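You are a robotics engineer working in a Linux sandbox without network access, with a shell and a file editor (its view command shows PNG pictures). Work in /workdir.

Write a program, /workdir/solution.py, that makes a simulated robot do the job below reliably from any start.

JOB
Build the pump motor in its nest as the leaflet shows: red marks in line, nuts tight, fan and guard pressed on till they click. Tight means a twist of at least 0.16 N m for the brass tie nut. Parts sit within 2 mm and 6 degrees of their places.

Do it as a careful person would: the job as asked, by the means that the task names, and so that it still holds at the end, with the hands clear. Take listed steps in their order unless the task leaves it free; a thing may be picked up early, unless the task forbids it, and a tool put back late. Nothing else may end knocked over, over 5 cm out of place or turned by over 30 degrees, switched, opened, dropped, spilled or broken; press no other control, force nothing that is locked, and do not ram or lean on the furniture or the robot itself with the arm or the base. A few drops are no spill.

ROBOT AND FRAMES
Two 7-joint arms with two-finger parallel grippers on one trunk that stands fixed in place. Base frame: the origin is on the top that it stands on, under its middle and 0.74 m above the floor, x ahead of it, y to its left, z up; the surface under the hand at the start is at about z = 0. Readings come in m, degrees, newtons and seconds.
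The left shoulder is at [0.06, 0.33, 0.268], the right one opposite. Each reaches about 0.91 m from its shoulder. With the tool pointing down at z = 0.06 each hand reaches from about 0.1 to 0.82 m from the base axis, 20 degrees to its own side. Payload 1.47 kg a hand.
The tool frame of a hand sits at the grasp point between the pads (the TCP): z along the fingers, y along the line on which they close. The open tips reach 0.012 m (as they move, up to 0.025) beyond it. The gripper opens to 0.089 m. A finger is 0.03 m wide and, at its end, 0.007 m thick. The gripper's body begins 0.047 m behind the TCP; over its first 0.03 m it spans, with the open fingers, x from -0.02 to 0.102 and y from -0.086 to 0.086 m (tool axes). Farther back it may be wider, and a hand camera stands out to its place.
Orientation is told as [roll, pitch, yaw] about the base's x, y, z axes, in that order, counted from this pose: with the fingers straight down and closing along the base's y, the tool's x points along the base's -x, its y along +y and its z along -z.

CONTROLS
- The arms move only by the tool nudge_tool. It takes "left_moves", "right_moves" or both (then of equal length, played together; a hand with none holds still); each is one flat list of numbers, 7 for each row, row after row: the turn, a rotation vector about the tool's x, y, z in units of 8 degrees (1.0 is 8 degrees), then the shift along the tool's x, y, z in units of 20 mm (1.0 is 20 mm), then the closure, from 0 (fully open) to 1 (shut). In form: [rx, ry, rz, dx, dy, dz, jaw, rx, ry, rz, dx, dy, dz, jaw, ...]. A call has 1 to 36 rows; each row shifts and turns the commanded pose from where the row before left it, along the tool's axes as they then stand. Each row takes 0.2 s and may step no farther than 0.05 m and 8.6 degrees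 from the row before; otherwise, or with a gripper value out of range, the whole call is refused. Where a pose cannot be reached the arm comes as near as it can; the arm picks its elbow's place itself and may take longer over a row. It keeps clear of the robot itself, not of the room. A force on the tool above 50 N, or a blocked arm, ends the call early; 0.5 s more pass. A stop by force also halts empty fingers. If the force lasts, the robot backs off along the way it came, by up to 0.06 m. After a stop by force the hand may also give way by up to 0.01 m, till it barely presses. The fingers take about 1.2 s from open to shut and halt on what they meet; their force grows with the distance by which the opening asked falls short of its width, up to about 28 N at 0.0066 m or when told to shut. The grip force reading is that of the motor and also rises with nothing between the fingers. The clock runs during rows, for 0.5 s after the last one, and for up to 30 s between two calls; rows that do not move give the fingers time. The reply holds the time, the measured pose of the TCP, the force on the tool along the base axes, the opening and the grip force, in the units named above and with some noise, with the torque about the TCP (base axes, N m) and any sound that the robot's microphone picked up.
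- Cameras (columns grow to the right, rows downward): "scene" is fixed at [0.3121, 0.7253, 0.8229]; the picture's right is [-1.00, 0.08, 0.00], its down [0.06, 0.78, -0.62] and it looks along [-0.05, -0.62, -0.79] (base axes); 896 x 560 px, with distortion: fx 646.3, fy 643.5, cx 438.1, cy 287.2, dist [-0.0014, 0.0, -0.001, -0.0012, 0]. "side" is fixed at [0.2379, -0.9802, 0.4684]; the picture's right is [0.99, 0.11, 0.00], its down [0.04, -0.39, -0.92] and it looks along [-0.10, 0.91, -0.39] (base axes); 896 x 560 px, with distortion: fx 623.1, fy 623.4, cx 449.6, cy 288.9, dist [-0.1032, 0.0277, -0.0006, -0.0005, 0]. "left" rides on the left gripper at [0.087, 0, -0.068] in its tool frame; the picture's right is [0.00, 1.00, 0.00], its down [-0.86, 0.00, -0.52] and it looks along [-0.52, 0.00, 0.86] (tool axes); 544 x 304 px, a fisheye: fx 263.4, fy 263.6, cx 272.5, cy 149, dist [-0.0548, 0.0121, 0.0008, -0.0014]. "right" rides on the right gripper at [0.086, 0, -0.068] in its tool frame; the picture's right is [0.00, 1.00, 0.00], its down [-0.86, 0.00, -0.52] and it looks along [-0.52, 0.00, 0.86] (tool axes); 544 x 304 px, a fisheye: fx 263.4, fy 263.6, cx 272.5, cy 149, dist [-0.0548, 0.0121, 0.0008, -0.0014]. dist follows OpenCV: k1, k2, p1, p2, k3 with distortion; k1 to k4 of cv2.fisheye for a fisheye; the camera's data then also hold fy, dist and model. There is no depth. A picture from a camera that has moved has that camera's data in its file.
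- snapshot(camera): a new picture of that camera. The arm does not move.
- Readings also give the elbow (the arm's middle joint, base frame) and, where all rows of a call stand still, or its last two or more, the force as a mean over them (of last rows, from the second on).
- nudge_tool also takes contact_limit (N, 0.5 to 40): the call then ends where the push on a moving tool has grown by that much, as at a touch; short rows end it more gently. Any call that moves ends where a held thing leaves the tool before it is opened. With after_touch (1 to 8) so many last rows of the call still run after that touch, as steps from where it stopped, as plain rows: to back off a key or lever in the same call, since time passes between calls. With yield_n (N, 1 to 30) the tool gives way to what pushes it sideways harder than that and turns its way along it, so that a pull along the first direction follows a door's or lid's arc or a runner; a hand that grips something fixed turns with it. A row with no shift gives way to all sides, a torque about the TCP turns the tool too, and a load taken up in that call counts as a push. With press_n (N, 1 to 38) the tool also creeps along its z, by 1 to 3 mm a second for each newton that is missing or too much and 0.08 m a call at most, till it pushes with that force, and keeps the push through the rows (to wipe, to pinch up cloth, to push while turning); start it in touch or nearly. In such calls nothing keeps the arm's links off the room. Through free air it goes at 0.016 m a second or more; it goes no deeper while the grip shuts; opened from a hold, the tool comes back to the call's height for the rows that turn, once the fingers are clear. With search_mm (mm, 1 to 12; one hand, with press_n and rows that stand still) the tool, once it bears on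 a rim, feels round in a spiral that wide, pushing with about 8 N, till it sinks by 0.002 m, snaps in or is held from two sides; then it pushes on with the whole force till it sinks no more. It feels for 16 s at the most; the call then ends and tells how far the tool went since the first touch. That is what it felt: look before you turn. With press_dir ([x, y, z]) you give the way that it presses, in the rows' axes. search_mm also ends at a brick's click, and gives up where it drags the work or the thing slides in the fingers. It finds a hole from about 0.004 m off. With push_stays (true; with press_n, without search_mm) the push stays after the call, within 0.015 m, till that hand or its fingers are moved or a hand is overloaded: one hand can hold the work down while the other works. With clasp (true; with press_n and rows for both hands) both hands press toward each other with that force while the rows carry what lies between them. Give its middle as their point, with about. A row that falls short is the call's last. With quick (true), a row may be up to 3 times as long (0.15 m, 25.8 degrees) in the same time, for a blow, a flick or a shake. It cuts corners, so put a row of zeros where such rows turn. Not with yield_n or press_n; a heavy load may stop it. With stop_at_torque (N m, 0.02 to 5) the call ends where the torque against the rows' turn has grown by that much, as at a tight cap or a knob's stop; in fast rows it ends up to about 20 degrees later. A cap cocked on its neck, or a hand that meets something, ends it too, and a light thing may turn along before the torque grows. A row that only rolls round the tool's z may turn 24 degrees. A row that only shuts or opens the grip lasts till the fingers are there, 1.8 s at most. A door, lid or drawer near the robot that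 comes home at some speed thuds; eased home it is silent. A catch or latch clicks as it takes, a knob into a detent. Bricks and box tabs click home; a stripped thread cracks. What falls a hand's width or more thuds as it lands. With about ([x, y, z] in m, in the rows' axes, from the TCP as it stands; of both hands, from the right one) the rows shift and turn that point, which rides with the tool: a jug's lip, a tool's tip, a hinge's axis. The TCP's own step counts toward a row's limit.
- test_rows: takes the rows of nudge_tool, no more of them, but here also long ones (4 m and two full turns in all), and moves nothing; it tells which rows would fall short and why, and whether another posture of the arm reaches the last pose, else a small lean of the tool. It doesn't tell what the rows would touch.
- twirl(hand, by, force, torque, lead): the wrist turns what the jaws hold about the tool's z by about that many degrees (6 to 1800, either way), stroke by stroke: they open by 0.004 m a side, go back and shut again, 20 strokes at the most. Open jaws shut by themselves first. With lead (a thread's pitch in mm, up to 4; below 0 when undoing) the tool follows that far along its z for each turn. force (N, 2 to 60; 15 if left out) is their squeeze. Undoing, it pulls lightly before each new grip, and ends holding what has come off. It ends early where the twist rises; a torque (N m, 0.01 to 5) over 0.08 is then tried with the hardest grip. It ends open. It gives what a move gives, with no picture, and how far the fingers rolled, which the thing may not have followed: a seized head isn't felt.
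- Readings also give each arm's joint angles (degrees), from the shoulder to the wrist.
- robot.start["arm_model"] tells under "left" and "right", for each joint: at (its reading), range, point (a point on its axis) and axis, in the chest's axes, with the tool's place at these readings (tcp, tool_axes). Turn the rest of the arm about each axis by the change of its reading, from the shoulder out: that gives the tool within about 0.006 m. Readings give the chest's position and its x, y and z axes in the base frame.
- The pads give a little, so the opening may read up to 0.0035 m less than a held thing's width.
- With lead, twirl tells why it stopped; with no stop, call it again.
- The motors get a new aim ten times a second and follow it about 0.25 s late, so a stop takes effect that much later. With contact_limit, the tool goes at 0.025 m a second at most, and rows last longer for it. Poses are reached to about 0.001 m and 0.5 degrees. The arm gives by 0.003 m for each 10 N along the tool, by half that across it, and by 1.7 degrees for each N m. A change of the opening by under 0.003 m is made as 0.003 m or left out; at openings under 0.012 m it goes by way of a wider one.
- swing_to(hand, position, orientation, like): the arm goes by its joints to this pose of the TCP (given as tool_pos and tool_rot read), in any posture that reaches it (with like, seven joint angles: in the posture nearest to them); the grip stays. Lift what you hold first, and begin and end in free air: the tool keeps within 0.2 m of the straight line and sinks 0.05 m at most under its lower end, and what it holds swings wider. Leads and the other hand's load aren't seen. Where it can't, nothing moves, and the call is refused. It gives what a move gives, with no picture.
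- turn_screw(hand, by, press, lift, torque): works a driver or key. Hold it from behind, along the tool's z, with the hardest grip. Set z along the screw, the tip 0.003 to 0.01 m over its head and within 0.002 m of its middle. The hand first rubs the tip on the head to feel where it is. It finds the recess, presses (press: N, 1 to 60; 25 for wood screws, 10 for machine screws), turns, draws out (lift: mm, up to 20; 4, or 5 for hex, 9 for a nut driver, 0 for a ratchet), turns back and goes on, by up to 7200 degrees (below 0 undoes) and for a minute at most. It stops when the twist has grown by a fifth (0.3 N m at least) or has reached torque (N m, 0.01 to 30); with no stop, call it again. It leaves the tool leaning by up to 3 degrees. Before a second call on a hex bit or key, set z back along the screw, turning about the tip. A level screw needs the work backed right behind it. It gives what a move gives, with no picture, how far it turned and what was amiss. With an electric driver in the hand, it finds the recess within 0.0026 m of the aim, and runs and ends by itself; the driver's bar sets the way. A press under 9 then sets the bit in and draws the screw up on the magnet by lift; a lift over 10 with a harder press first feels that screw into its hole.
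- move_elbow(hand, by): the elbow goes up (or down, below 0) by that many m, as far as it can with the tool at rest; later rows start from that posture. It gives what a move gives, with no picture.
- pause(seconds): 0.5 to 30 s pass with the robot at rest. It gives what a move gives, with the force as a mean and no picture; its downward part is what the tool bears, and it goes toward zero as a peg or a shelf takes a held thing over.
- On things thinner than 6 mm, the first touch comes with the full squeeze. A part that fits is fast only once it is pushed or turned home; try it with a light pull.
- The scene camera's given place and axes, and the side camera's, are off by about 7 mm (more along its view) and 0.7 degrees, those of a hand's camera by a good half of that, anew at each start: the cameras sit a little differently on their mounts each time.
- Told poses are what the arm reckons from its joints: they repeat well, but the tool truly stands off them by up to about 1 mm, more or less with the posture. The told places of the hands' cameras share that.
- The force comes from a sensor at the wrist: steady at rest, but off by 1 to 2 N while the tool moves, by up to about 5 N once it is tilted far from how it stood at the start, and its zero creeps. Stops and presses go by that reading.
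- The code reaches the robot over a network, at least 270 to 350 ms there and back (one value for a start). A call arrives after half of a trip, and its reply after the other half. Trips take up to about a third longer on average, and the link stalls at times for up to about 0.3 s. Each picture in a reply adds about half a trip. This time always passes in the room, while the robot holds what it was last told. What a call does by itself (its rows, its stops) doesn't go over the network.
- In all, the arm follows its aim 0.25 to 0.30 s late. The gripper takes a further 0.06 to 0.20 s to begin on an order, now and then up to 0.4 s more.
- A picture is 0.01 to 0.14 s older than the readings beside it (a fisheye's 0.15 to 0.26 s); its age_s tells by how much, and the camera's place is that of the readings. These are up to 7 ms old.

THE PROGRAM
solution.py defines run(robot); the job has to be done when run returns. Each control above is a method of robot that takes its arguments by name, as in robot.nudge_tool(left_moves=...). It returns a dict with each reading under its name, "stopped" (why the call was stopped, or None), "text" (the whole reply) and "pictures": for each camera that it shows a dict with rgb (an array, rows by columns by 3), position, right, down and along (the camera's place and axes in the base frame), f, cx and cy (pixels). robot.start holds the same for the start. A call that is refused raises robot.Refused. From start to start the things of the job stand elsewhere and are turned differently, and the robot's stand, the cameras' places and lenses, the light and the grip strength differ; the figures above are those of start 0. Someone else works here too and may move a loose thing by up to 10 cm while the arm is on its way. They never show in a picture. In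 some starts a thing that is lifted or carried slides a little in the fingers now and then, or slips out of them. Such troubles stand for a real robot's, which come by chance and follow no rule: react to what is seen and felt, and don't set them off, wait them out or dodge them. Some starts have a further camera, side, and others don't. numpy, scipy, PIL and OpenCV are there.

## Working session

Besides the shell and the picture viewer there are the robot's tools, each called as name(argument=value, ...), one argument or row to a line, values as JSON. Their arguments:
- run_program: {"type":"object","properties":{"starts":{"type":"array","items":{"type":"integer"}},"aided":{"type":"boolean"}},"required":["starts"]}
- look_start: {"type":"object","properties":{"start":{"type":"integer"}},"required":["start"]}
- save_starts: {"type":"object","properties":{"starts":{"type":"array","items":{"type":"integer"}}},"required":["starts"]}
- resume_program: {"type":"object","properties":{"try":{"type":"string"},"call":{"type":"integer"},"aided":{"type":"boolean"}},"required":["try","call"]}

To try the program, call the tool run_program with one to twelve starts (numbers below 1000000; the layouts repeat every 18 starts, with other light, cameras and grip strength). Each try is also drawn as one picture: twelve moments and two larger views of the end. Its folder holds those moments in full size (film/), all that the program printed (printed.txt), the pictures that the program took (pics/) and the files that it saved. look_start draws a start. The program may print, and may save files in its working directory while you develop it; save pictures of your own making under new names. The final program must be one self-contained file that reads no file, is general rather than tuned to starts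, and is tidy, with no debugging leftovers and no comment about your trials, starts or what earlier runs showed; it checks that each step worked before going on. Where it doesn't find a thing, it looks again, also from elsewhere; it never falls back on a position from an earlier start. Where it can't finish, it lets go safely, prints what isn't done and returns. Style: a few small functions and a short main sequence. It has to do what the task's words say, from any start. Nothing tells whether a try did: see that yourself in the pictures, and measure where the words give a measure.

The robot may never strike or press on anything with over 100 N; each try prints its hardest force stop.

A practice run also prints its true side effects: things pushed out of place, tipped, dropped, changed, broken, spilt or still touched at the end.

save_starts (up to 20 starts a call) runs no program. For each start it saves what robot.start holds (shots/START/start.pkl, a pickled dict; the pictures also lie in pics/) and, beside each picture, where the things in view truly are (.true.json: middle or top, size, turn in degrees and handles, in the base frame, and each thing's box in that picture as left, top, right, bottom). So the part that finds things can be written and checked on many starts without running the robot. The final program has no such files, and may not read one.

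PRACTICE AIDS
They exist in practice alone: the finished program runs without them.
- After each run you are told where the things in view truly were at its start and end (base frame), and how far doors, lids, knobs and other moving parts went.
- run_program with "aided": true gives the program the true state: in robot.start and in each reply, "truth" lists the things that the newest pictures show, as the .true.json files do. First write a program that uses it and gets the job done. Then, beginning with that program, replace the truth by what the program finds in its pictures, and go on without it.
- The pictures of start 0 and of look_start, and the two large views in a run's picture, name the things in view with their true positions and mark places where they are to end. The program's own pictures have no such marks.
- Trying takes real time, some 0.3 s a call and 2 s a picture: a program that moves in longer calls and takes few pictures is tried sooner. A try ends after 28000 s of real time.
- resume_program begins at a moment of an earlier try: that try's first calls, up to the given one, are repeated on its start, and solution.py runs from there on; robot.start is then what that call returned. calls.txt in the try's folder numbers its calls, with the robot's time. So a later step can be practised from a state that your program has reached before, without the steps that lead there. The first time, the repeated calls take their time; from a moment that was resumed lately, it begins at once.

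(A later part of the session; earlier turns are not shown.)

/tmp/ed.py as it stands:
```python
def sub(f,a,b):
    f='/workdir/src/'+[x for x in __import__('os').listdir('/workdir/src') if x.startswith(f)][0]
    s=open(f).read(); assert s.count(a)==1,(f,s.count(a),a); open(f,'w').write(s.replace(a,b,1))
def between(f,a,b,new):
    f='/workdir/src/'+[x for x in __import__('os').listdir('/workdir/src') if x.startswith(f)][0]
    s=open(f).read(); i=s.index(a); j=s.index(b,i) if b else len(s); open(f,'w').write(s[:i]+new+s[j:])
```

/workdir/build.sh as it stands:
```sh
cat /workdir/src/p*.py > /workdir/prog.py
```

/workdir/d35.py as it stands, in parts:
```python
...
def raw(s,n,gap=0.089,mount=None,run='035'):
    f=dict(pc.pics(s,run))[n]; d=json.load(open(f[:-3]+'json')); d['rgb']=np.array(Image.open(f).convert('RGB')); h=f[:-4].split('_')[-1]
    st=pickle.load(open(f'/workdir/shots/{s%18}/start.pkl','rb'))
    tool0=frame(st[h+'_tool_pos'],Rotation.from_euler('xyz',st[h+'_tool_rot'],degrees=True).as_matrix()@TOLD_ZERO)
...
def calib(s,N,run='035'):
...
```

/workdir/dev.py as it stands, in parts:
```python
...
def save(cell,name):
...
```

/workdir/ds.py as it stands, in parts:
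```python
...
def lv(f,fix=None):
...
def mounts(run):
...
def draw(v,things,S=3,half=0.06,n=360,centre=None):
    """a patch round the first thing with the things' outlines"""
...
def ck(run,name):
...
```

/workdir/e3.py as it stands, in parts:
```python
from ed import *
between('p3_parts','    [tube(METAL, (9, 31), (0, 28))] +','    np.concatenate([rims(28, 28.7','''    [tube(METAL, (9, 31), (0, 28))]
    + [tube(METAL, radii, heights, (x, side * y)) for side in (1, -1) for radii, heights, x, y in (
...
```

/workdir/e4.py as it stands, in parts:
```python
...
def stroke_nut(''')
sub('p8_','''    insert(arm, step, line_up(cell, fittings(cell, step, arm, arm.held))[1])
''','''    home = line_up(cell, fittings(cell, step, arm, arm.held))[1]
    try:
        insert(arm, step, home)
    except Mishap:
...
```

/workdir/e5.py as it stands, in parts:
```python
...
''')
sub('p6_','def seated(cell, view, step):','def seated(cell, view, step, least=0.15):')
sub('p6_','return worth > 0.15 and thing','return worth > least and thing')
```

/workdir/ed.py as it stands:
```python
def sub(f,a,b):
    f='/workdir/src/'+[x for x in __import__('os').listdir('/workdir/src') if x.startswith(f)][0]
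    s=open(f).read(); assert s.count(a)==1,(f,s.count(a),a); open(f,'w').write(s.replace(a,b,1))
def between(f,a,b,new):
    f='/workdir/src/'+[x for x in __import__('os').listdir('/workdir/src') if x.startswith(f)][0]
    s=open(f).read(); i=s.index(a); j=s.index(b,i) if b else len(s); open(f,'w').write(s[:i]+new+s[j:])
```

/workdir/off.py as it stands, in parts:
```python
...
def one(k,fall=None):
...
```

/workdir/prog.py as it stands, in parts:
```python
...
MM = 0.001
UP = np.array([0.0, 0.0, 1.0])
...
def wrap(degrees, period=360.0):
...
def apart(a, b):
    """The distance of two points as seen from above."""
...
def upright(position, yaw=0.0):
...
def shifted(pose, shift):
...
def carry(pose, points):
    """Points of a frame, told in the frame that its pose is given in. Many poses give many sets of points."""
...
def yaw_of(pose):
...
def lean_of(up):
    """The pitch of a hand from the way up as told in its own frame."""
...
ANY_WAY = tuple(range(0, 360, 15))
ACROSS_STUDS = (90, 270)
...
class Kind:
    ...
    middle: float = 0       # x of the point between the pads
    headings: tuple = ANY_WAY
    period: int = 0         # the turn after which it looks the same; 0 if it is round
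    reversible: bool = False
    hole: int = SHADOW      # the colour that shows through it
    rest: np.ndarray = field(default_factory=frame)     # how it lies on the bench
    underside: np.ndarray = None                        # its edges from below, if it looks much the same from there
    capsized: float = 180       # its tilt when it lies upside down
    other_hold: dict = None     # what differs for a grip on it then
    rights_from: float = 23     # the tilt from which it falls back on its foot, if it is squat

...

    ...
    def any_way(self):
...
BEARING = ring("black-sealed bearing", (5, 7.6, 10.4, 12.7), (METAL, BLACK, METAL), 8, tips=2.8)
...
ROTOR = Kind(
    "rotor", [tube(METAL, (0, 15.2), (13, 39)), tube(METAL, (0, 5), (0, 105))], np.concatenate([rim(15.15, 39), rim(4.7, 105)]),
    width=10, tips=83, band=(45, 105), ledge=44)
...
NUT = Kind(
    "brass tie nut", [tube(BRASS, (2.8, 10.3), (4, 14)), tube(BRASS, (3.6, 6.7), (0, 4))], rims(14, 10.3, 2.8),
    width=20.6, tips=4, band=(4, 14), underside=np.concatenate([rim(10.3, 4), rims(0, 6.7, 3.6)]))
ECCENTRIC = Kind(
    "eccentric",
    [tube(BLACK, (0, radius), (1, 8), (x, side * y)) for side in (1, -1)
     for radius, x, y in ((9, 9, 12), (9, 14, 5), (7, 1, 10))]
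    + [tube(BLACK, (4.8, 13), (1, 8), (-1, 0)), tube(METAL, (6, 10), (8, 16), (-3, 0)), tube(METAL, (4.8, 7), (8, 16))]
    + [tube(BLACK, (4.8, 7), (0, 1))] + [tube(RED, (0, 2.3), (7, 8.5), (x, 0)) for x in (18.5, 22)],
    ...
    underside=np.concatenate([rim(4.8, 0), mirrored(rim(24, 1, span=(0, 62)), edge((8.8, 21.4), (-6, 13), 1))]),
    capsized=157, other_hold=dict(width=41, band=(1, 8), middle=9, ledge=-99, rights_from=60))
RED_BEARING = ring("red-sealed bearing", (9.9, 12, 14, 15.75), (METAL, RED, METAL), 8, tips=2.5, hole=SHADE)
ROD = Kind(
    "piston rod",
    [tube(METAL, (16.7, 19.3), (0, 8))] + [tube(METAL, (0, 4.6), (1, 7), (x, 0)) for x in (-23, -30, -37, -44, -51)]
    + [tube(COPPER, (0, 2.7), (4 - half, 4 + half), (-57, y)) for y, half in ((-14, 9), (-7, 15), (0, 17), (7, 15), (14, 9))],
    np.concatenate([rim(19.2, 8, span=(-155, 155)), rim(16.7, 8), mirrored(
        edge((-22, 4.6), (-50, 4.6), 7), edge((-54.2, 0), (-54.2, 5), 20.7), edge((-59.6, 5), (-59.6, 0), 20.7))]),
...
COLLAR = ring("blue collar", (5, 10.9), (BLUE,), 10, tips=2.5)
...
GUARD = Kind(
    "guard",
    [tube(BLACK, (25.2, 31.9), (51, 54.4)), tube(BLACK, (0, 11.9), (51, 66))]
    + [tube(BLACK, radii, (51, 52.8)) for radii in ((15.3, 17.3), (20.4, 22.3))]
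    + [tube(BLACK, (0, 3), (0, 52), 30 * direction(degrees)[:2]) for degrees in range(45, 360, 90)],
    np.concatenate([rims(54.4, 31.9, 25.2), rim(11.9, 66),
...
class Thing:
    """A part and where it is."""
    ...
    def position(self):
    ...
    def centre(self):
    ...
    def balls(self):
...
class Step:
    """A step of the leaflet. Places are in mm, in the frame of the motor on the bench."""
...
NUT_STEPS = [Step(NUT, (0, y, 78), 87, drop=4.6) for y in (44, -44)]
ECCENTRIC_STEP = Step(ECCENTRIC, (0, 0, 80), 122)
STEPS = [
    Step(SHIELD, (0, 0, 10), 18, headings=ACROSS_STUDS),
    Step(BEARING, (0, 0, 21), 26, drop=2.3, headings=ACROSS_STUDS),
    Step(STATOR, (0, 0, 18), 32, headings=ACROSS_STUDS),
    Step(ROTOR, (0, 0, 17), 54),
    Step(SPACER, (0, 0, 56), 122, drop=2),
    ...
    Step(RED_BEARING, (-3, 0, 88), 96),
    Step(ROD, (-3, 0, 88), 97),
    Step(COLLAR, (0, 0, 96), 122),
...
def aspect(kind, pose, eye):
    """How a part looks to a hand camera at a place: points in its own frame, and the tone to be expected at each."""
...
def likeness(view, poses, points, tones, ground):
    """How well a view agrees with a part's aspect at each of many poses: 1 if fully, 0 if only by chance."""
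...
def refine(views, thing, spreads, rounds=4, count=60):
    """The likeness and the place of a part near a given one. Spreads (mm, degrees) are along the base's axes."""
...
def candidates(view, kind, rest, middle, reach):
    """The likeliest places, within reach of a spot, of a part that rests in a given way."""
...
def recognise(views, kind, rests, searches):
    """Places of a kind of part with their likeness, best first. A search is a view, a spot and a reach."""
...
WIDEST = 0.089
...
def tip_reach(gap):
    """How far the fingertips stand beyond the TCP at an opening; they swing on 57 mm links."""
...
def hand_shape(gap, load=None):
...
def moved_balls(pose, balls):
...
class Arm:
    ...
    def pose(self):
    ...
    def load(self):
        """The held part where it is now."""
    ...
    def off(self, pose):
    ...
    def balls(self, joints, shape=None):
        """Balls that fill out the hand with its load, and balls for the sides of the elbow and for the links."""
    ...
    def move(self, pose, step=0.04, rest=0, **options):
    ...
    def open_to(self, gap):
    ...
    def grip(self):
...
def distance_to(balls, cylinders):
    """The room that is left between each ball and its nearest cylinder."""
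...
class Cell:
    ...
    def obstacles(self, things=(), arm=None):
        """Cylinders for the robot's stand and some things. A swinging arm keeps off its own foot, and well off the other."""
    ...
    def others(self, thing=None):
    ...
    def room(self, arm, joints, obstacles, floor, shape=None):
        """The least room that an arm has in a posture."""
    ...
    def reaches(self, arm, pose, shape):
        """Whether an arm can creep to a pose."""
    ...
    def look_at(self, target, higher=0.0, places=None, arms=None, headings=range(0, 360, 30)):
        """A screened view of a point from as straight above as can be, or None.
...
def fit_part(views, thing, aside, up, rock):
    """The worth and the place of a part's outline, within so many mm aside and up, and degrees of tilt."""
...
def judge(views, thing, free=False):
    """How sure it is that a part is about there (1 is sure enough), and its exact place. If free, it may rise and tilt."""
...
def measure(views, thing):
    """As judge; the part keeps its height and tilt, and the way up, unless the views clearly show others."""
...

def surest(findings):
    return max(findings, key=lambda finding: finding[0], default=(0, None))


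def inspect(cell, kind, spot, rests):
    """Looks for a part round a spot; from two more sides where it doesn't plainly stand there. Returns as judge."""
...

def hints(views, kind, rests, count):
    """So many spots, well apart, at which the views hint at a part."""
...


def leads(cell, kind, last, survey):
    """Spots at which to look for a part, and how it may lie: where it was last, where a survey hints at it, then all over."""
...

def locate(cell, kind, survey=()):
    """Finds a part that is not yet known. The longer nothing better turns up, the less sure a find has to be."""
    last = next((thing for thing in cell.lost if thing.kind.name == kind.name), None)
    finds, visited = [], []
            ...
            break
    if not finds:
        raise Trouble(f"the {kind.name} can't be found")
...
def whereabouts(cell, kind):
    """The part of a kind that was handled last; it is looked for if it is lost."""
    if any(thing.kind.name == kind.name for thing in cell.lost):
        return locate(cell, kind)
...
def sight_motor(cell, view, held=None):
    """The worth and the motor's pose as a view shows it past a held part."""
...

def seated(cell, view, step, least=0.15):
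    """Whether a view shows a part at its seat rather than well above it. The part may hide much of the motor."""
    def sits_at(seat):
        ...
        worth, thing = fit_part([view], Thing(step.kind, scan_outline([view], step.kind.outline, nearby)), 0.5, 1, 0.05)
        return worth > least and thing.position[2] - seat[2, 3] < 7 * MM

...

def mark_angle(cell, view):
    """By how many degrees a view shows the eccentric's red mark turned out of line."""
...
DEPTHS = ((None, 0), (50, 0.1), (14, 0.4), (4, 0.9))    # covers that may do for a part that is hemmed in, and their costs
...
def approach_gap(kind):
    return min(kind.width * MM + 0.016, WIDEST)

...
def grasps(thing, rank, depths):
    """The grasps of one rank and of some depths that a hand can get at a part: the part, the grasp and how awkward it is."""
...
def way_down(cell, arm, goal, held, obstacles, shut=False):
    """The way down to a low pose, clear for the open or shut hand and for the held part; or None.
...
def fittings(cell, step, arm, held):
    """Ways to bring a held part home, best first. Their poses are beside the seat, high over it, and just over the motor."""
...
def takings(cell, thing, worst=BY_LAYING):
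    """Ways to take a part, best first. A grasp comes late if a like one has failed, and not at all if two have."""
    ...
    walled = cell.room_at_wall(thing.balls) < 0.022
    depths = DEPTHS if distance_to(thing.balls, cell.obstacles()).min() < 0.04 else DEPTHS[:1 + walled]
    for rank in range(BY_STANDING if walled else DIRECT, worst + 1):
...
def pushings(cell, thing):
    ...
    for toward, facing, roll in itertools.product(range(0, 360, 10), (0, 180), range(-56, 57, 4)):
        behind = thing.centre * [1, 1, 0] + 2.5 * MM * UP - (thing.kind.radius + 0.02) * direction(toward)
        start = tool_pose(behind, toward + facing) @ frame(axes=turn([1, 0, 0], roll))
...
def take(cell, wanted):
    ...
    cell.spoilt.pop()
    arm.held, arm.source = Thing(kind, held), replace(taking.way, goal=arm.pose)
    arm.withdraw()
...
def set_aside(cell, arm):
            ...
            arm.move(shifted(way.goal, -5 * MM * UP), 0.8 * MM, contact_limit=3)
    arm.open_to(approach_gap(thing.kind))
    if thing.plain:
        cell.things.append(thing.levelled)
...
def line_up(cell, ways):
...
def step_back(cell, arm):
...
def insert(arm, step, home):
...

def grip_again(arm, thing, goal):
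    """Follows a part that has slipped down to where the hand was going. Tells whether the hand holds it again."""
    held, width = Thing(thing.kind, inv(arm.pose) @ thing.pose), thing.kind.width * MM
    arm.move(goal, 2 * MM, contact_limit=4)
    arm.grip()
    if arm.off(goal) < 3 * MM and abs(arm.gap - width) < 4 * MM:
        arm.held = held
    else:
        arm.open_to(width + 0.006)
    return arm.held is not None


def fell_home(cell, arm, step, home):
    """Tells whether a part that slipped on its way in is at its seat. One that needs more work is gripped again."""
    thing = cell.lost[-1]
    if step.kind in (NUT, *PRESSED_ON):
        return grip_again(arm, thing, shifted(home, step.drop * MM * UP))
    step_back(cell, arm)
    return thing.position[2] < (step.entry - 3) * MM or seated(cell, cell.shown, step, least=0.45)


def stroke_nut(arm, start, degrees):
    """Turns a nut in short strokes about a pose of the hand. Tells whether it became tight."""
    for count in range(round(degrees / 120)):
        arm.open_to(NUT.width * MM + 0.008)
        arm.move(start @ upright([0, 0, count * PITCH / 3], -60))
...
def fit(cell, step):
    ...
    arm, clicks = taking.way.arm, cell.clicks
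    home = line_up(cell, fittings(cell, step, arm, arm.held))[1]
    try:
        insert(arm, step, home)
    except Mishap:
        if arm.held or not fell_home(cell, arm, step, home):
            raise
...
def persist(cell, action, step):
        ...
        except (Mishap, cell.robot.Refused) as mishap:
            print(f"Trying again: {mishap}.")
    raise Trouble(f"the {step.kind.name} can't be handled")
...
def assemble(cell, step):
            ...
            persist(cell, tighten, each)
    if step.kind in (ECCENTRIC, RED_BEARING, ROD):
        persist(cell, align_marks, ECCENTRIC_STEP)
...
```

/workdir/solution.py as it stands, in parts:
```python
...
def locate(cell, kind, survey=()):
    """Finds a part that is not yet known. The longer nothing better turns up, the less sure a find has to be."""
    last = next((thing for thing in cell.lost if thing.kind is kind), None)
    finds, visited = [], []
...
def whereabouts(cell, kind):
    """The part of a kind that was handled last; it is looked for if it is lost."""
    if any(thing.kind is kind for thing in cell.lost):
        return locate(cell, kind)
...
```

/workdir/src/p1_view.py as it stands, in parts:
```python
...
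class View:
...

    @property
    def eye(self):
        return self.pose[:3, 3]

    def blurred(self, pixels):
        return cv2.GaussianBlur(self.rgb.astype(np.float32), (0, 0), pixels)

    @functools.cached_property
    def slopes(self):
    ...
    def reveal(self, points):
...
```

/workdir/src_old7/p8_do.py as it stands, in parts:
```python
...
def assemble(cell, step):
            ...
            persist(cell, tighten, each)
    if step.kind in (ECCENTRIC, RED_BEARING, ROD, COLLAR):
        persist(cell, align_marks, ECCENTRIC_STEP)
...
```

```bash
cd /workdir && python - <<'EOF'
import sys; sys.path.insert(0,'/workdir')
from ed import *
sub('p6_','''def hints(views''','''def on_motor(cell, views, kind):
    """Looks in some views for a part that lies on top of the motor. Returns as judge."""
    solids = np.concatenate([thing.cylinders for thing in cell.built])
    for view in views:
        view.reveal(np.concatenate([thing.balls[:, :3] + rise * UP for thing in cell.built for rise in (0, kind.height)]))
    levels = np.unique(np.round(solids[solids[:, 2] > 0.012, 4] / (4 * MM)) * 4 * MM)[-3:]
    rests = [shifted(rest, level * UP) for level in levels for rest in kind.any_way]
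    found = [thing for _, thing in recognise(views, kind, rests, [(view, cell.motor[:3, 3], 0.06) for view in views])
             if -7 * MM < distance_to(thing.balls, solids).min() < 4 * MM]
    return surest(finding for finding in (judge(views, thing, free=True) for thing in found[:4])
                  if -7 * MM < distance_to(finding[1].balls, solids).min() < 2 * MM)


def hints(views''')
EOF
sh build.sh; cat > t19.py <<'EOF'
from d35 import *
import time,wrap as W
cell=ck('027_start145','s7'); print(len(cell.built)); M,N=calib(181,cell.nest); cell.nest=N
d=upright(N[:3,3],yaw_of(N)-90)@inv(cell.motor); cell.motor=d@cell.motor; cell.built=[Thing(t.kind,d@t.pose) for t in cell.built]
def prep(v,cell): v.hide(np.concatenate([t.cylinders for t in cell.built])); return v
for ns in ((544,),(544,555),(544,558),(555,558)):
    t0=time.time(); s,t=on_motor(cell,[prep(raw(181,n,0.032,M),cell) for n in ns],BEARING); print(ns,round(s,2),t and (t.centre.round(4),round(t.aslant)),round(time.time()-t0,1))
if len(sys.argv)>1:
  for run in ['031_start%d'%k for k in (164,167)]:
    M=mounts(run); F=sorted(glob.glob(f'runs/{run}/my/0*.pkl')); num=[int(f.split('/')[-1][:4]) for f in F]; o=[]
    for i in range(14):
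        n=W.U(open(f'runs/{run}/my/ck_s{i}.pkl','rb')).load()[0]; cell=ck(run,f's{i}')
        fs=[f for f,k in zip(F,num) if k<=n and '_seat' in f][-1:]+[f for f,k in zip(F,num) if k>n and '_line' in f][:1]
        t0=time.time(); s,t=on_motor(cell,[prep(lv(f,M),cell) for f in fs],STEPS[len(cell.built)].kind); o.append((STEPS[len(cell.built)].kind.name[:6],round(float(s),2),round(time.time()-t0)))
    print(run,o)
EOF
python t19.py 1
```

```text
7
(544,) 1.35 (array([ 0.2756, -0.1116,  0.0735]), 86) 1.1
(544, 555) 1.08 (array([ 0.2716, -0.1109,  0.0792]), 84) 2.8
(544, 558) 1.19 (array([ 0.2306, -0.1647,  0.0953]), 82) 2.9
(555, 558) 0.9 (array([ 0.2405, -0.1007,  0.0959]), 84) 3.5Traceback (most recent call last):
  File "/workdir/t19.py", line 8, in <module>
    if len(sys.argv)>1:
           ^^^
NameError: name 'sys' is not defined. Did you forget to import 'sys'?
```

```bash
cd /workdir && python - <<'EOF'
import sys; sys.path.insert(0,'/workdir')
from ed import *
between('p6_','    levels = np.unique','    found = [thing for _, thing in recognise(views, kind, rests, [(view, cell.motor','''    levels = np.unique(np.round(solids[solids[:, 2] > 0.012, 4], 3))[-4:]
    rests = [shifted(rest, level * UP) for level in levels for rest in kind.any_way if Thing(kind, rest).outline is not None]
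''')
EOF
sh build.sh; sed -i 's/^import time,/import sys,time,/; s/ck(.027_start145.,.s7.)/ck("027_start145","s8")/' t19.py; python t19.py 1
```

```text
8
(544,) 0.46 (array([ 0.2678, -0.1802,  0.0848]), 18) 1.0
(544, 555) 0.61 (array([ 0.2916, -0.1763,  0.0367]), 53) 2.4
(544, 558) 0.51 (array([ 0.2549, -0.1682,  0.0918]), 26) 2.4
(555, 558) 0.86 (array([ 0.2554, -0.1686,  0.0874]), 62) 2.7Traceback (most recent call last):
  File "/workdir/t19.py", line 14, in <module>
    t0=time.time(); s,t=on_motor(cell,[prep(lv(f,M),cell) for f in fs],STEPS[len(cell.built)].kind); o.append((STEPS[len(cell.built)].kind.name[:6],round(float(s),2),round(time.time()-t0)))
                                       ~~~~^^^^^^^^^^^^^^
  File "/workdir/t19.py", line 5, in prep
    def prep(v,cell): v.hide(np.concatenate([t.cylinders for t in cell.built])); return v
                             ~~~~~~~~~~~~~~^^^^^^^^^^^^^^^^^^^^^^^^^^^^^^^^^^^
ValueError: need at least one array to concatenate
```

```bash
cd /workdir && cat > t20.py <<'EOF'
from d35 import *
import sys
cell=ck("027_start145","s8"); M,N=calib(181,cell.nest); cell.nest=N
d=upright(N[:3,3],yaw_of(N)-90)@inv(cell.motor); cell.motor=d@cell.motor; cell.built=[Thing(t.kind,d@t.pose) for t in cell.built]
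ims=[]
for n in (544,555,558):
    v=raw(181,n,0.032,M); v.hide(np.concatenate([t.cylinders for t in cell.built])); v.reveal(np.concatenate([t.balls[:,:3] for t in cell.built]))
    t=Thing(BEARING,upright([0.240,-0.143,0.078])); a,t2=refine([v],t,(2.5,2.5,2,7,7,0),6); s,t3=judge([v],t,True); print(n,round(a,2),t2.centre.round(4),round(t2.aslant),round(s,2),t3.centre.round(4),round(t3.aslant), refine([v],t,(1,1,0,0,0,0))[0], [round(c[0],2) for c in candidates(v,BEARING,shifted(BEARING.rest,0.079*UP),cell.motor[:3,3],0.06)])
    ims.append(draw(v,[t3],half=0.05,n=400))
Image.fromarray(np.hstack(ims)).save('v/a.png')
EOF
python t20.py
```

```text
544 0.62 [ 0.24   -0.1427  0.0797] 4 1.52 [ 0.2398 -0.1425  0.0817] 3 0.61568433 [np.float32(0.32)]
555 0.77 [ 0.2396 -0.1442  0.0829] 1 1.62 [ 0.2417 -0.1432  0.0809] 2 0.7746571 []
558 0.65 [ 0.2391 -0.1421  0.0835] 8 1.45 [ 0.2394 -0.1418  0.0837] 3 0.63125706 [np.float32(0.3)]
```

View /workdir/v/a.png

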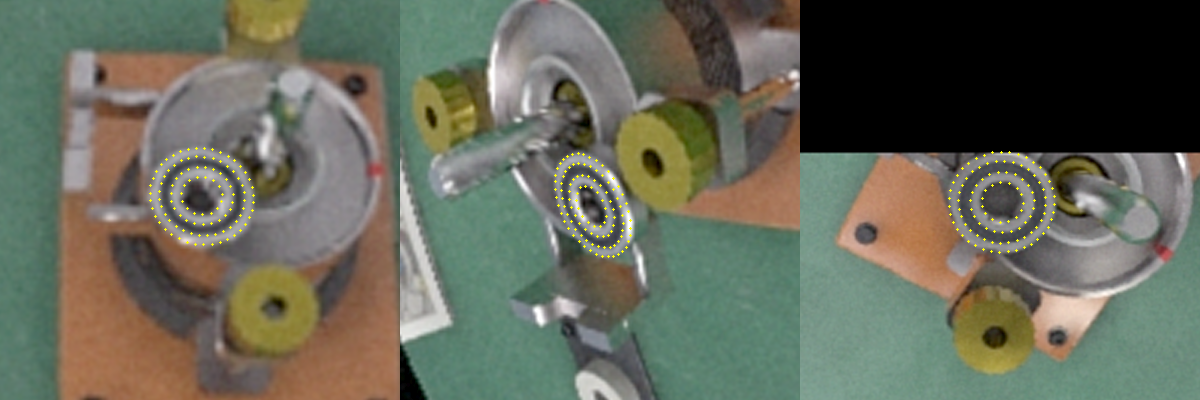

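```bash
cd /workdir && python - <<'EOF'
import sys; sys.path.insert(0,'/workdir')
from ed import *
between('p6_','def on_motor','def hints(views','''def reveal_motor(cell, view, kind):
    """Takes the motor into a screened view, with room for a part on top of it."""
    view.reveal(np.concatenate([thing.balls[:, :3] + rise * UP for thing in cell.built for rise in (0, kind.height)]))
    return view


def perches(cell, kind, rest):
    """The poses in which a part may lie on top of the motor, clear of the shaft and of its like."""
    solids = np.concatenate([thing.cylinders for thing in cell.built])
    spots = grid(cell.motor[:3, 3], 0.056, (3 if kind.period else 1.6) * MM).reshape(-1, 3)
    over = (norm(spots[:, None, :2] - solids[:, :2], axis=-1) < solids[:, 2] + 3 * MM) & (solids[:, 2] > 8 * MM)
    spots[:, 2] = np.max(over * solids[:, 4], 1)
    taken = [thing.position for thing in cell.built if thing.kind is kind is NUT]
    return np.array([upright(spot, yaw) @ rest for spot in spots for yaw in range(0, kind.period or 1, 18)
                     if spot[2] > 0 and all(apart(spot, each) > kind.radius for each in taken)])


def search_motor(cell, views, kind):
    """Looks for a part that lies on top of the motor. Returns as judge."""
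    findings = []
    for rest in kind.any_way[:1] + kind.any_way[-1:] * (kind.underside is not None):
        poses = perches(cell, kind, rest)
        for view in views:
            looks = aspect(kind, poses[0], poses[0][:3, 3] + (view.eye[2] - poses[0][2, 3]) * UP)
            scores = np.concatenate([likeness(view, some, *looks) for some in np.array_split(poses, 1 + len(poses) // 500)])
            for _ in range(3):
                findings.append(measure(views, Thing(kind, poses[scores.argmax()])))
                scores[norm(poses[:, :3, 3] - poses[scores.argmax(), :3, 3], axis=1) < 8 * MM] = -1
    return surest(findings)


''')
EOF
sh build.sh; cat > t19.py <<'EOF'
from d35 import *
import sys,time,wrap as W
cell=ck("027_start145","s8"); M,N=calib(181,cell.nest); cell.nest=N
d=upright(N[:3,3],yaw_of(N)-90)@inv(cell.motor); cell.motor=d@cell.motor; cell.built=[Thing(t.kind,d@t.pose) for t in cell.built]
def prep(v,cell,k): v.hide(np.concatenate([t.cylinders for t in cell.built])); return reveal_motor(cell,v,k)
for ns in ((544,),(544,555),(544,558),(555,558)):
    t0=time.time(); s,t=search_motor(cell,[prep(raw(181,n,0.032,M),cell,BEARING) for n in ns],BEARING); print(ns,round(s,2),t and (t.centre.round(4),round(t.aslant)),round(time.time()-t0,1))
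cell.reading=pickle.load(open(sorted(glob.glob(f'runs/027_start145/my/0*.pkl'))[-1],'rb'))['read']
cell.things=[x for x in cell.things if x.kind is not BEARING]+[t]
for k in itertools.islice(takings(cell,t),3):
    g=k.way.goal; print(k.way.arm.name,k.rank,round(lean_of(g[2,:3])),round(yaw_of(g)),(carry(g,[0,0,tip_reach(.0254)])-t.position).round(4),[p[2,3].round(3) for p in k.way.poses])
if len(sys.argv)>1:
  for run in ['031_start%d'%k for k in (164,167)]:
    M=mounts(run); F=sorted(glob.glob(f'runs/{run}/my/0*.pkl')); num=[int(f.split('/')[-1][:4]) for f in F]; o=[]
    for i in range(1,15):
        n=W.U(open(f'runs/{run}/my/ck_s{i}.pkl','rb')).load()[0]; cell=ck(run,f's{i}'); K=STEPS[len(cell.built)].kind
        fs=[f for f,k in zip(F,num) if k<=n and '_seat' in f][-1:]+[f for f,k in zip(F,num) if k>n and '_line' in f][:1]
        t0=time.time(); s,t=search_motor(cell,[prep(lv(f,M),cell,K) for f in fs],K); o.append((K.name[:6],round(float(s),2),round(time.time()-t0)))
    print(run,o)
EOF
python t19.py 1
```

```text
(544,) 1.5 (array([ 0.2391, -0.1424,  0.083 ]), 0) 0.3
(544, 555) 1.18 (array([ 0.2397, -0.1443,  0.0828]), 0) 1.0
(544, 558) 1.43 (array([ 0.2394, -0.1421,  0.0826]), 0) 1.0
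(555, 558) 1.29 (array([ 0.2395, -0.1419,  0.0833]), 0) 0.9
031_start164 [('black-', 0.67, 1), ('stator', 0.29, 1), ('rotor', 0.38, 1), ('brass ', 0.22, 1), ('crankc', 0.32, 3), ('brass ', 0.43, 3), ('brass ', 0.98, 3), ('black-', 0.43, 1), ('eccent', 0.5, 5), ('red-se', 0.32, 1), ('piston', 0.53, 3), ('blue c', 0.18, 0), ('fan', 0.39, 0), ('guard', 0.39, 0)]
031_start167 [('black-', 0.59, 1), ('stator', 0.29, 1), ('rotor', 0.46, 1), ('brass ', 0.28, 1), ('crankc', 0.26, 4), ('brass ', 0.23, 3), ('brass ', 0.99, 3), ('black-', 0.46, 1), ('eccent', 0.61, 6), ('red-se', 0.3, 1), ('piston', 0.42, 3), ('blue c', 0.28, 1), ('fan', 0.42, 1), ('guard', 0.28, 2)]
```

```bash
cd /workdir && python - <<'EOF'
import sys; sys.path.insert(0,'/workdir')
from ed import *
between('p6_','def perches','def search_motor','''def perches(cell, kind, rest):
    """The poses in which a part may lie on top of the motor."""
    solids = np.concatenate([thing.cylinders for thing in cell.built])
    spots = grid(cell.motor[:3, 3], 0.056, (3 if kind.period else 1.6) * MM).reshape(-1, 3)
    over = (norm(spots[:, None, :2] - solids[:, :2], axis=-1) < solids[:, 2] + 3 * MM) & (solids[:, 2] > 8 * MM)
    spots[:, 2] = np.max(over * solids[:, 4], 1)
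    return np.array([upright(spot, yaw) @ rest for spot in spots[spots[:, 2] > 0] for yaw in range(0, kind.period or 1, 18)])


''')
sub('p6_','''    return surest(findings)


def hints''','''    twins = [thing.position for thing in cell.built if thing.kind is kind]
    return surest((sure, thing) for sure, thing in findings if all(norm(thing.position - twin) > 0.02 for twin in twins))


def hints''')
EOF
sh build.sh; cat >> t19.py <<'EOF'
else:
    print([(x.kind.name,x.position.round(3)) for x in cell.things if apart(x.position,t.position)<0.1])
    ob=cell.obstacles(cell.others(t)); hand=hand_shape(approach_gap(BEARING))
    for p,g,a in grasps(t,1,DEPTHS[:1]):
        P=p.pose@g
        if a<0.01: print(round(yaw_of(P)),round(distance_to(moved_balls(P,hand),ob).min()*1e3,1),[cell.reaches(arm,P,hand) for arm in cell.arms],[way_down(cell,arm,P,Thing(BEARING,inv(g)),ob) is not None for arm in cell.arms],end='|')
EOF
python t19.py | tail -3 | cut -c1-1500
```

```text
(555, 558) 1.29 (array([ 0.2395, -0.1419,  0.0833]), 0) 1.1
[('black-sealed bearing', array([ 0.24 , -0.142,  0.079]))]
0 -4.4 [True, True] [False, False]|15 -7.0 [True, True] [False, False]|30 -8.5 [True, True] [False, False]|45 -10.4 [True, True] [False, False]|60 -5.7 [True, True] [False, False]|75 -4.5 [True, True] [False, False]|90 -6.5 [True, True] [False, False]|105 -6.2 [True, True] [False, False]|120 -4.5 [True, True] [False, False]|135 -5.0 [True, True] [False, False]|150 -7.3 [True, True] [False, False]|165 -4.5 [True, True] [False, False]|180 -4.4 [True, True] [False, False]|-165 -7.0 [True, True] [False, False]|-150 -8.5 [True, True] [False, False]|-135 -10.4 [True, True] [False, False]|-120 -5.7 [True, True] [False, False]|-105 -4.5 [True, True] [False, False]|-90 -6.5 [True, True] [False, False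]|-75 -6.2 [True, True] [False, False]|-60 -4.5 [True, True] [False, False]|-45 -5.0 [True, True] [False, False]|-30 -7.3 [True, True] [False, False]|-15 -4.5 [True, True] [False, False]|
```

```bash
cd /workdir && python - <<'EOF'
import sys; sys.path.insert(0,'/workdir')
from ed import *
sub('p6_','thing.kind.name == kind.name), None)','thing.kind is kind), None)')
sub('p6_','thing.kind.name == kind.name for','thing.kind is kind for')
sub('p3_parts','''    capsized=157, other_hold=dict(width=41, band=(1, 8), middle=9, ledge=-99, rights_from=60))''','''    capsized=157, other_hold=dict(width=41, band=(1, 8), middle=9, ledge=-99), rights_from=60)''')
sub('p3_parts','''    other_hold: dict = None     # what differs for a grip on it then
''','''    other_hold: dict = field(default_factory=dict)      # what differs for a grip on it then
    play: float = 16            # by how much the fingers are wider open as they come down round it
''')
between('p3_parts','    @property\n    def gripped','    @property\n    def outline','''    @property
    def gripped(self):
        """The part with the measures that hold for a grip on it as it lies; on top of the motor there is little room."""
        changes = self.kind.other_hold if self.aslant > 120 else {}
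        changes = {**changes, "play": 7} if self.balls[:, 2].min() > 0.015 else changes
        return Thing(replace(self.kind, **changes), self.pose) if changes else self

''')
sub('p7_','min(kind.width * MM + 0.016, WIDEST)','min((kind.width + kind.play) * MM, WIDEST)')
sub('p7_','distance_to(thing.balls, cell.obstacles()).min() < 0.04','distance_to(thing.balls, cell.obstacles(cell.built)).min() < 0.04')
sub('p8_','arm.held, arm.source = Thing(kind, held)','arm.held, arm.source = Thing(thing.kind, held)')
sub('p8_','''    arm.open_to(approach_gap(thing.kind))
    if thing.plain:''','''    arm.open_to(arm.gap + thing.kind.play * MM)
    if thing.plain:''')
sub('p7_','''behind = thing.centre * [1, 1, 0] + 2.5 * MM * UP - (thing''','''behind = np.r_[thing.centre[:2], max(thing.balls[:, 2].min(), 0) + 2.5 * MM] - (thing''')
EOF
sh build.sh; sed -i 's/^else:/elif 0:/' t19.py; time python t19.py | tail -4 | cut -c1-1500
```

```text
(555, 558) 1.29 (array([ 0.2395, -0.1419,  0.0833]), 0) 1.0
right 1 10 -30 [ 0.0088 -0.0051  0.0043] [np.float64(0.182), np.float64(0.142)]
right 1 -10 150 [ 0.0088 -0.0051  0.0043] [np.float64(0.182), np.float64(0.142)]
right 1 10 -30 [ 0.0088 -0.0051  0.0043] [np.float64(0.182), np.float64(0.142)]
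real	0m10.778s
user	0m10.397s
sys	0m0.419s
```

```bash
cd /workdir && python - <<'EOF'
import sys; sys.path.insert(0,'/workdir')
from ed import *
between('p6_','def reveal_motor','def perches','')
between('p6_','def search_motor','    findings = []','''def search_motor(cell, views, kind):
    """Looks in some screened views for a part that lies on top of the motor. Returns as judge."""
    for view in views:
        view.reveal(np.concatenate([thing.balls[:, :3] + rise * UP for thing in cell.built for rise in (0, kind.height)]))
''')
sub('p6_','''def hints(views''','''def inspect_motor(cell, kind):
    """Looks at the motor's top from two sides for a part. Returns as judge."""
    sides = [itertools.product((0.04, 0.07), yaw_of(cell.motor) + side + np.array([0, 40, -40]), (0, 0.04)) for side in (0, 180)]
    views = list(filter(None, (cell.look_at(cell.motor[:3, 3] + 0.1 * UP, 0.03, list(places)) for places in sides)))
    return search_motor(cell, views, kind)


def hints(views''')
between('p6_','def locate(','    if not finds:','''def findings(cell, kind, last, survey):
    """What one look after another makes of a part. One that was lost near the motor may have fallen on it."""
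    visited = []
    for spot, rests in leads(cell, kind, last, survey):
        if all(apart(spot, each) > 0.04 or len(rests) > tried for each, tried in visited):
            visited.append((spot, len(rests)))
            yield inspect(cell, kind, spot, rests)
            if len(visited) == 1 and last and cell.built and apart(last.centre, cell.motor[:3, 3]) < 0.15:
                yield inspect_motor(cell, kind)


def locate(cell, kind, survey=()):
    """Finds a part that is not yet known. The longer nothing better turns up, the less sure a find has to be."""
    last, finds = next((thing for thing in cell.lost if thing.kind is kind), None), []
    for looks, (sure, thing) in enumerate(findings(cell, kind, last, survey), 1):
        if sure > 0.7:
            finds.append((sure * 0.75 ** sum(apart(thing.centre, each) < 0.025 for each in cell.blanks), thing))
        if surest(finds)[0] >= np.clip(1.12 - 0.04 * looks, 0.75, 1):
            break
''')
sub('p6_','    findings = []\n    for rest in kind.any_way[:1]','    finds = []\n    for rest in kind.any_way[:1]')
sub('p6_','findings.append(measure','finds.append(measure')
sub('p6_','for sure, thing in findings if all','for sure, thing in finds if all')
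sub('p6_','def surest(findings):\n    return max(findings, key=lambda finding: finding[0]','def surest(finds):\n    return max(finds, key=lambda find: find[0]')
sub('p6_','def seated(cell, view, step, least=0.15):','def seated(cell, view, step):')
sub('p6_','worth > least and','worth > 0.15 and')
sub('p6_','''def mark_angle''','''def presence(cell, view, step):
    """How plainly a view shows a part at its seat, by its colours and its edges."""
    things = [Thing(step.kind, motor @ step.seat) for motor in (sight_motor(cell, view)[1], cell.motor)]
    view.hide(cell.obstacles(cell.built))
    view.reveal(np.concatenate([thing.balls[:, :3] for thing in cell.built + things]))
    return np.sqrt(max(0, *(refine([view], thing, (0.7, 0.7, 0.3, 0, 0, 2), 2)[0] * fit_part([view], thing, 0.7, 0.5, 0.05)[0]
                            for thing in things)))


def mark_angle''')
EOF
sh build.sh; cat > t18.py <<'EOF'
from d35 import *
import collections,wrap as W
R=collections.defaultdict(lambda:([],[]))
for run in ['031_start%d'%k for k in (164,166,167,169,171,173,175,176,177,178)]:
    M=mounts(run); F=sorted(glob.glob(f'runs/{run}/my/0*.pkl')); num=[int(f.split('/')[-1][:4]) for f in F]
    for i in range(13):
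        try: n=W.U(open(f'runs/{run}/my/ck_s{i}.pkl','rb')).load()[0]; nxt=W.U(open(f'runs/{run}/my/ck_s{i+1}.pkl','rb')).load()[0]
        except Exception: break
        cell=ck(run,f's{i}'); nb=len(cell.built); step=STEPS[nb]; mine=[f for f,k in zip(F,num) if n<k<=nxt]
        if step.kind is NUT: continue
        cell.motor=ck(run,f's{i+1}').motor
        A=[f for f in mine if '_line' in f][:1]; P=[f for f in mine if '_seat' in f][:1]
        for j,fs in enumerate((P,A)):
            for f in fs: R[(nb,step.kind.name)][j].append(presence(cell,lv(f,M),step))
for k,(P,A) in R.items(): print(k,np.sort(P)[:4].round(2),np.sort(A)[-4:].round(2))
EOF
python t18.py
```

```text
(0, 'end shield') [0.33 0.37 0.37 0.42] [0. 0. 0. 0.]
(1, 'black-sealed bearing') [0.62 0.64 0.65 0.65] [0.26 0.27 0.32 0.34]
(2, 'stator') [0.43 0.43 0.44 0.44] [0.04 0.05 0.06 0.07]
(3, 'rotor') [0.68 0.68 0.7  0.7 ] [0.28 0.29 0.29 0.32]
(4, 'brass spacer') [0.34 0.35 0.38 0.38] [0.09 0.1  0.11 0.12]
(5, 'crankcase') [0.31 0.36 0.37 0.37] [0.08 0.09 0.09 0.1 ]
(8, 'black-sealed bearing') [0.28 0.3  0.3  0.31] [0. 0. 0. 0.]
(9, 'eccentric') [0.39 0.4  0.46 0.48] [0.09 0.22 0.27 0.29]
(10, 'red-sealed bearing') [0.38 0.44 0.46 0.5 ] [0.  0.  0.  0.1]
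(11, 'piston rod') [0.36 0.39 0.5  0.52] [0.21 0.23 0.24 0.25]
(12, 'blue collar') [0.28 0.36 0.37 0.39] [0.05 0.05 0.06 0.06]
```

```bash
cd /workdir && python - <<'EOF'
import sys; sys.path.insert(0,'/workdir')
from ed import *
sub('p3_parts','''    headings: tuple = ANY_WAY

    @property
    def seat''','''    headings: tuple = ANY_WAY
    shows: float = 0.2      # how plainly it has to show, so as not to be taken for what lies under its seat

    @property
    def seat''')
sub('p3_parts','Step(ECCENTRIC, (0, 0, 80), 122)','Step(ECCENTRIC, (0, 0, 80), 122, shows=0.34)')
sub('p3_parts','drop=2.3, headings=ACROSS_STUDS)','drop=2.3, headings=ACROSS_STUDS, shows=0.48)')
sub('p3_parts','Step(ROTOR, (0, 0, 17), 54)','Step(ROTOR, (0, 0, 17), 54, shows=0.5)')
sub('p3_parts','Step(ROD, (-3, 0, 88), 97)','Step(ROD, (-3, 0, 88), 97, shows=0.3)')
between('p8_','def grip_again','def stroke_nut','''def grip_again(arm, thing, goal):
    """Follows a part that has slipped down to where the hand was going. Tells whether the hand holds it again."""
    held, width = Thing(thing.kind, inv(arm.pose) @ thing.pose), thing.kind.width * MM
    arm.way.insert(0, arm.pose[:3, 3])
    arm.move(goal, 2 * MM, contact_limit=4)
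    arm.grip()
    if arm.off(goal) < 3 * MM and abs(arm.gap - width) < 4 * MM:
        arm.held = held
    else:
        arm.open_to(width + 0.006)
    return arm.held is not None


def fell_home(cell, arm, step):
    """Tells whether a part that has slipped fell into its seat. One that needs more work is gripped again."""
    thing, seat = cell.lost[-1], (cell.motor @ step.seat)[:3, 3]
    if apart(thing.position, seat) > 6 * MM:
        return False
    if step.kind in (NUT, *PRESSED_ON):
        return grip_again(arm, thing, shifted(arm.pose, seat + step.drop * MM * UP - thing.position))
    step_back(cell, arm)
    return thing.position[2] < (step.entry - 3) * MM or presence(cell, cell.shown, step) > step.shows


''')
sub('p8_','''    home = line_up(cell, fittings(cell, step, arm, arm.held))[1]
    try:
        insert(arm, step, home)
    except Mishap:
        if arm.held or not fell_home(cell, arm, step, home):''','''    try:
        insert(arm, step, line_up(cell, fittings(cell, step, arm, arm.held))[1])
    except Mishap:
        if arm.held or not fell_home(cell, arm, step):''')
EOF
sh build.sh; cat t12.py | head -50; sed -n 70,120p off.py
```

```text
import off,prog
from prog import *
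ins=prog.insert; done=set()
def insert(arm,step,home):
    if step not in done and step.kind in (BEARING,NUT,FAN,COLLAR):
        done.add(step); arm.way.insert(0,np.r_[home[:2,3],arm.pose[2,3]]); arm.move(shifted(home,0.004*UP))
        load=arm.load; arm.held=None; arm.cell.lost.append(load); arm.open_to(load.kind.width*MM+0.006); raise Mishap('slipped')
    return ins(arm,step,home)
prog.insert=insert
st=off.stub
def stub(): st(); prog.seated=lambda *a,**k:True
off.stub=stub
print(off.one(1), len(done))
    ro=prog.reach_over; po=prog.push_out; en=prog.enter; W=[]
    prog.enter=lambda c,w:(W.append(w),en(c,w))[1]
    def push_out(c,t):
        r=po(c,t)
        if r:
            d=W[-1].goal[:3,3]-W[-1].poses[-1][:3,3]; c.lost[-1]=Thing(t.kind,shifted(t.pose,d*55/75)); out.append('PUSH%s>%s'%(W[-1].arm.name[0],(c.lost[-1].position[:2]*1e3).round()))
        return r
    prog.push_out=push_out
    def reach_over(cell,thing):
        thing,tk=ro(cell,thing); f.width=thing.kind.width*MM; P=tk.thing.pose@tk.grasp
        back=apart(tk.way.poses[1][:3,3],P[:3,3]); side=apart(tk.way.gate[:3,3],tk.way.poses[0][:3,3])
        out.append(f"{thing.kind.name.split()[-1][:3]}:{tk.way.arm.name[0]}"+(f'*{tk.rank}/{lean_of(P[2,:3]):.0f}' if tk.rank else '')+(f'b{back*1e3:.0f}' if back>0.002 else '')+(f's{side*1e3:.0f}' if side>0.002 else '')); return thing,tk
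    prog.reach_over=reach_over
    cell.look_at=lambda *a,**kw:look_at(cell,*a,**kw)
    import signal,traceback
    def alarm(*a): raise Trouble('TIMEOUT in '+'>'.join(x.name for x in traceback.extract_stack() if 'prog' in x.filename))
    signal.signal(signal.SIGALRM,alarm); signal.alarm(LIMIT)
    try:
        calibrate_cameras(cell); miss.append('|')
        for spot in carry(cell.nest,SURVEY): cell.look_at(spot,0.145)
        miss.append('|')
        if fall:
            dice=np.random.default_rng(k)
            for i,t in enumerate(T):
                if t.kind in fall[0]: T[i]=Thing(t.kind,upright(t.position*[1,1,0],dice.uniform(0,360))@t.kind.any_way[1:][fall[1]])
        for step in sorted(STEPS,key=lambda s:-s.kind.height): locate(cell,step.kind)
        if not fall: persist(cell,lay_flat,STEPS[9])
        for step in STEPS[1:]: persist(cell,clear_nest,step)
        out.append('|')
        for step in STEPS: assemble(cell,step)
        clear_hands(cell)
    except Trouble as e: out.append('TROUBLE '+str(e))
    prog.reach_over=ro; prog.push_out=po; prog.enter=en; signal.alarm(0)
    return f'{k} {time.time()-t0:.0f}s {dict(f.n)} {"".join(miss)} bad{len(f.bad)} '+' '.join(out)
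if __name__=='__main__':
    from multiprocessing import Pool
    for r in Pool(2).imap(one,[int(a) for a in sys.argv[1:]] or range(18)): print(r,flush=True)
```

```bash
cd /workdir && python - <<'EOF'
import sys; sys.path.insert(0,'/workdir')
from ed import *
sub('p8_','(ECCENTRIC, RED_BEARING, ROD):','(ECCENTRIC, RED_BEARING, ROD, COLLAR):')
sub('p8_','''print(f"Trying again: {mishap}.")''','''print(f"Trying again at {cell.reading['clock']:.0f} s: {mishap}.")''')
EOF
sh build.sh; sed -i 's/prog.seated=lambda \*a,\*\*k:True/prog.seated=lambda *a,**k:True; prog.presence=lambda *a:1/' t12.py; sed -i 's/f.width=thing.kind.width\*MM/f.width=tk.thing.kind.width*MM/' off.py; cat > t21.py <<'EOF'
from ds import *
for run in ['031_start%d'%k for k in (164,166,167,169,171,173,175,176,177,178)]:
    M=mounts(run); cell=ck(run,'s13'); 
    if len(cell.built)!=13: print(len(cell.built))
    v=views(run,'seatcolla',M)[-1]; T={t['name']:t for t in v.truth}
    print(round(mark_angle(cell,v),1),[round(wrap(T[n]['yaw']-yaw_of(cell.nest)+90),1) for n in ('weighted eccentric','flanged crankcase')],end=' | ')
EOF
(OMP_NUM_THREADS=1 python t21.py; OMP_NUM_THREADS=1 python t12.py | cut -c1-400) & cat > t22.py <<'EOF'
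import off,prog
from prog import *
print(off.one(4,((ECCENTRIC,GUARD),-1))[:600])
EOF
OMP_NUM_THREADS=1 python t22.py; wait
```

```text
3.3 [-0.3, -1.3] | -1.3 [-3.5, -3.5] | -1.3 [-1.3, -3.3] | 6.0 [5.5, 0.5] | -0.1 [-0.8, -2.8] | -1.2 [-1.0, -3.0] | -0.1 [-0.6, -1.6] | -8.8 [-1.8, -1.8] | 2.8 [2.9, -1.1] | -1.6 [-1.7, -2.7] | 1 12s {'swing': 108, 'nudge': 291} |X| bad5 | shi:r bea:r sta:r rot:r*1/-10s40 rot:r spa:rs40 cra:rs40 nut:r nut:r bea:r ecc:r bea:r rod:r col:r fan:l gua:l 6
4 17s {'swing': 207, 'nudge': 385} || bad8 ecc:l*2/-8 | shi:l bea:l sta:rs40 rot:l spa:l*1/-20b17s40 spa:l cra:r nut:r nut:r bea:l ecc:r*1/-35 ecc:l bea:l rod:r col:r*1/-20s40 col:r fan:l gua:l*2/-30 gua:r*1/-35 gua:l
```

```bash
cd /workdir && cat > t21.py <<'EOF'
from ds import *
from PIL import Image
ims=[]
for k in (176,164,169):
    run='031_start%d'%k; M=mounts(run); cell=ck(run,'s13'); v=views(run,'seatcolla',M)[-1]; a=mark_angle(cell,v); w,m=sight_motor(cell,v); print(k,round(a,1),round(w,2),((inv(cell.motor)@m)[:2,3]*1e3).round(1),round(yaw_of(inv(cell.motor)@m),1))
    ims.append(draw(v,[Thing(ECCENTRIC,m@upright([0,0,0.08],a))],half=0.045,n=420))
Image.fromarray(np.hstack(ims)).save('v/a.png')
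EOF
python t21.py
```

```text
176 -8.8 0.41 [0.1 0.6] -0.1
164 3.3 0.43 [-0.1 -0. ] 0.2
169 6.0 0.28 [0.1 1.3] 1.8
```

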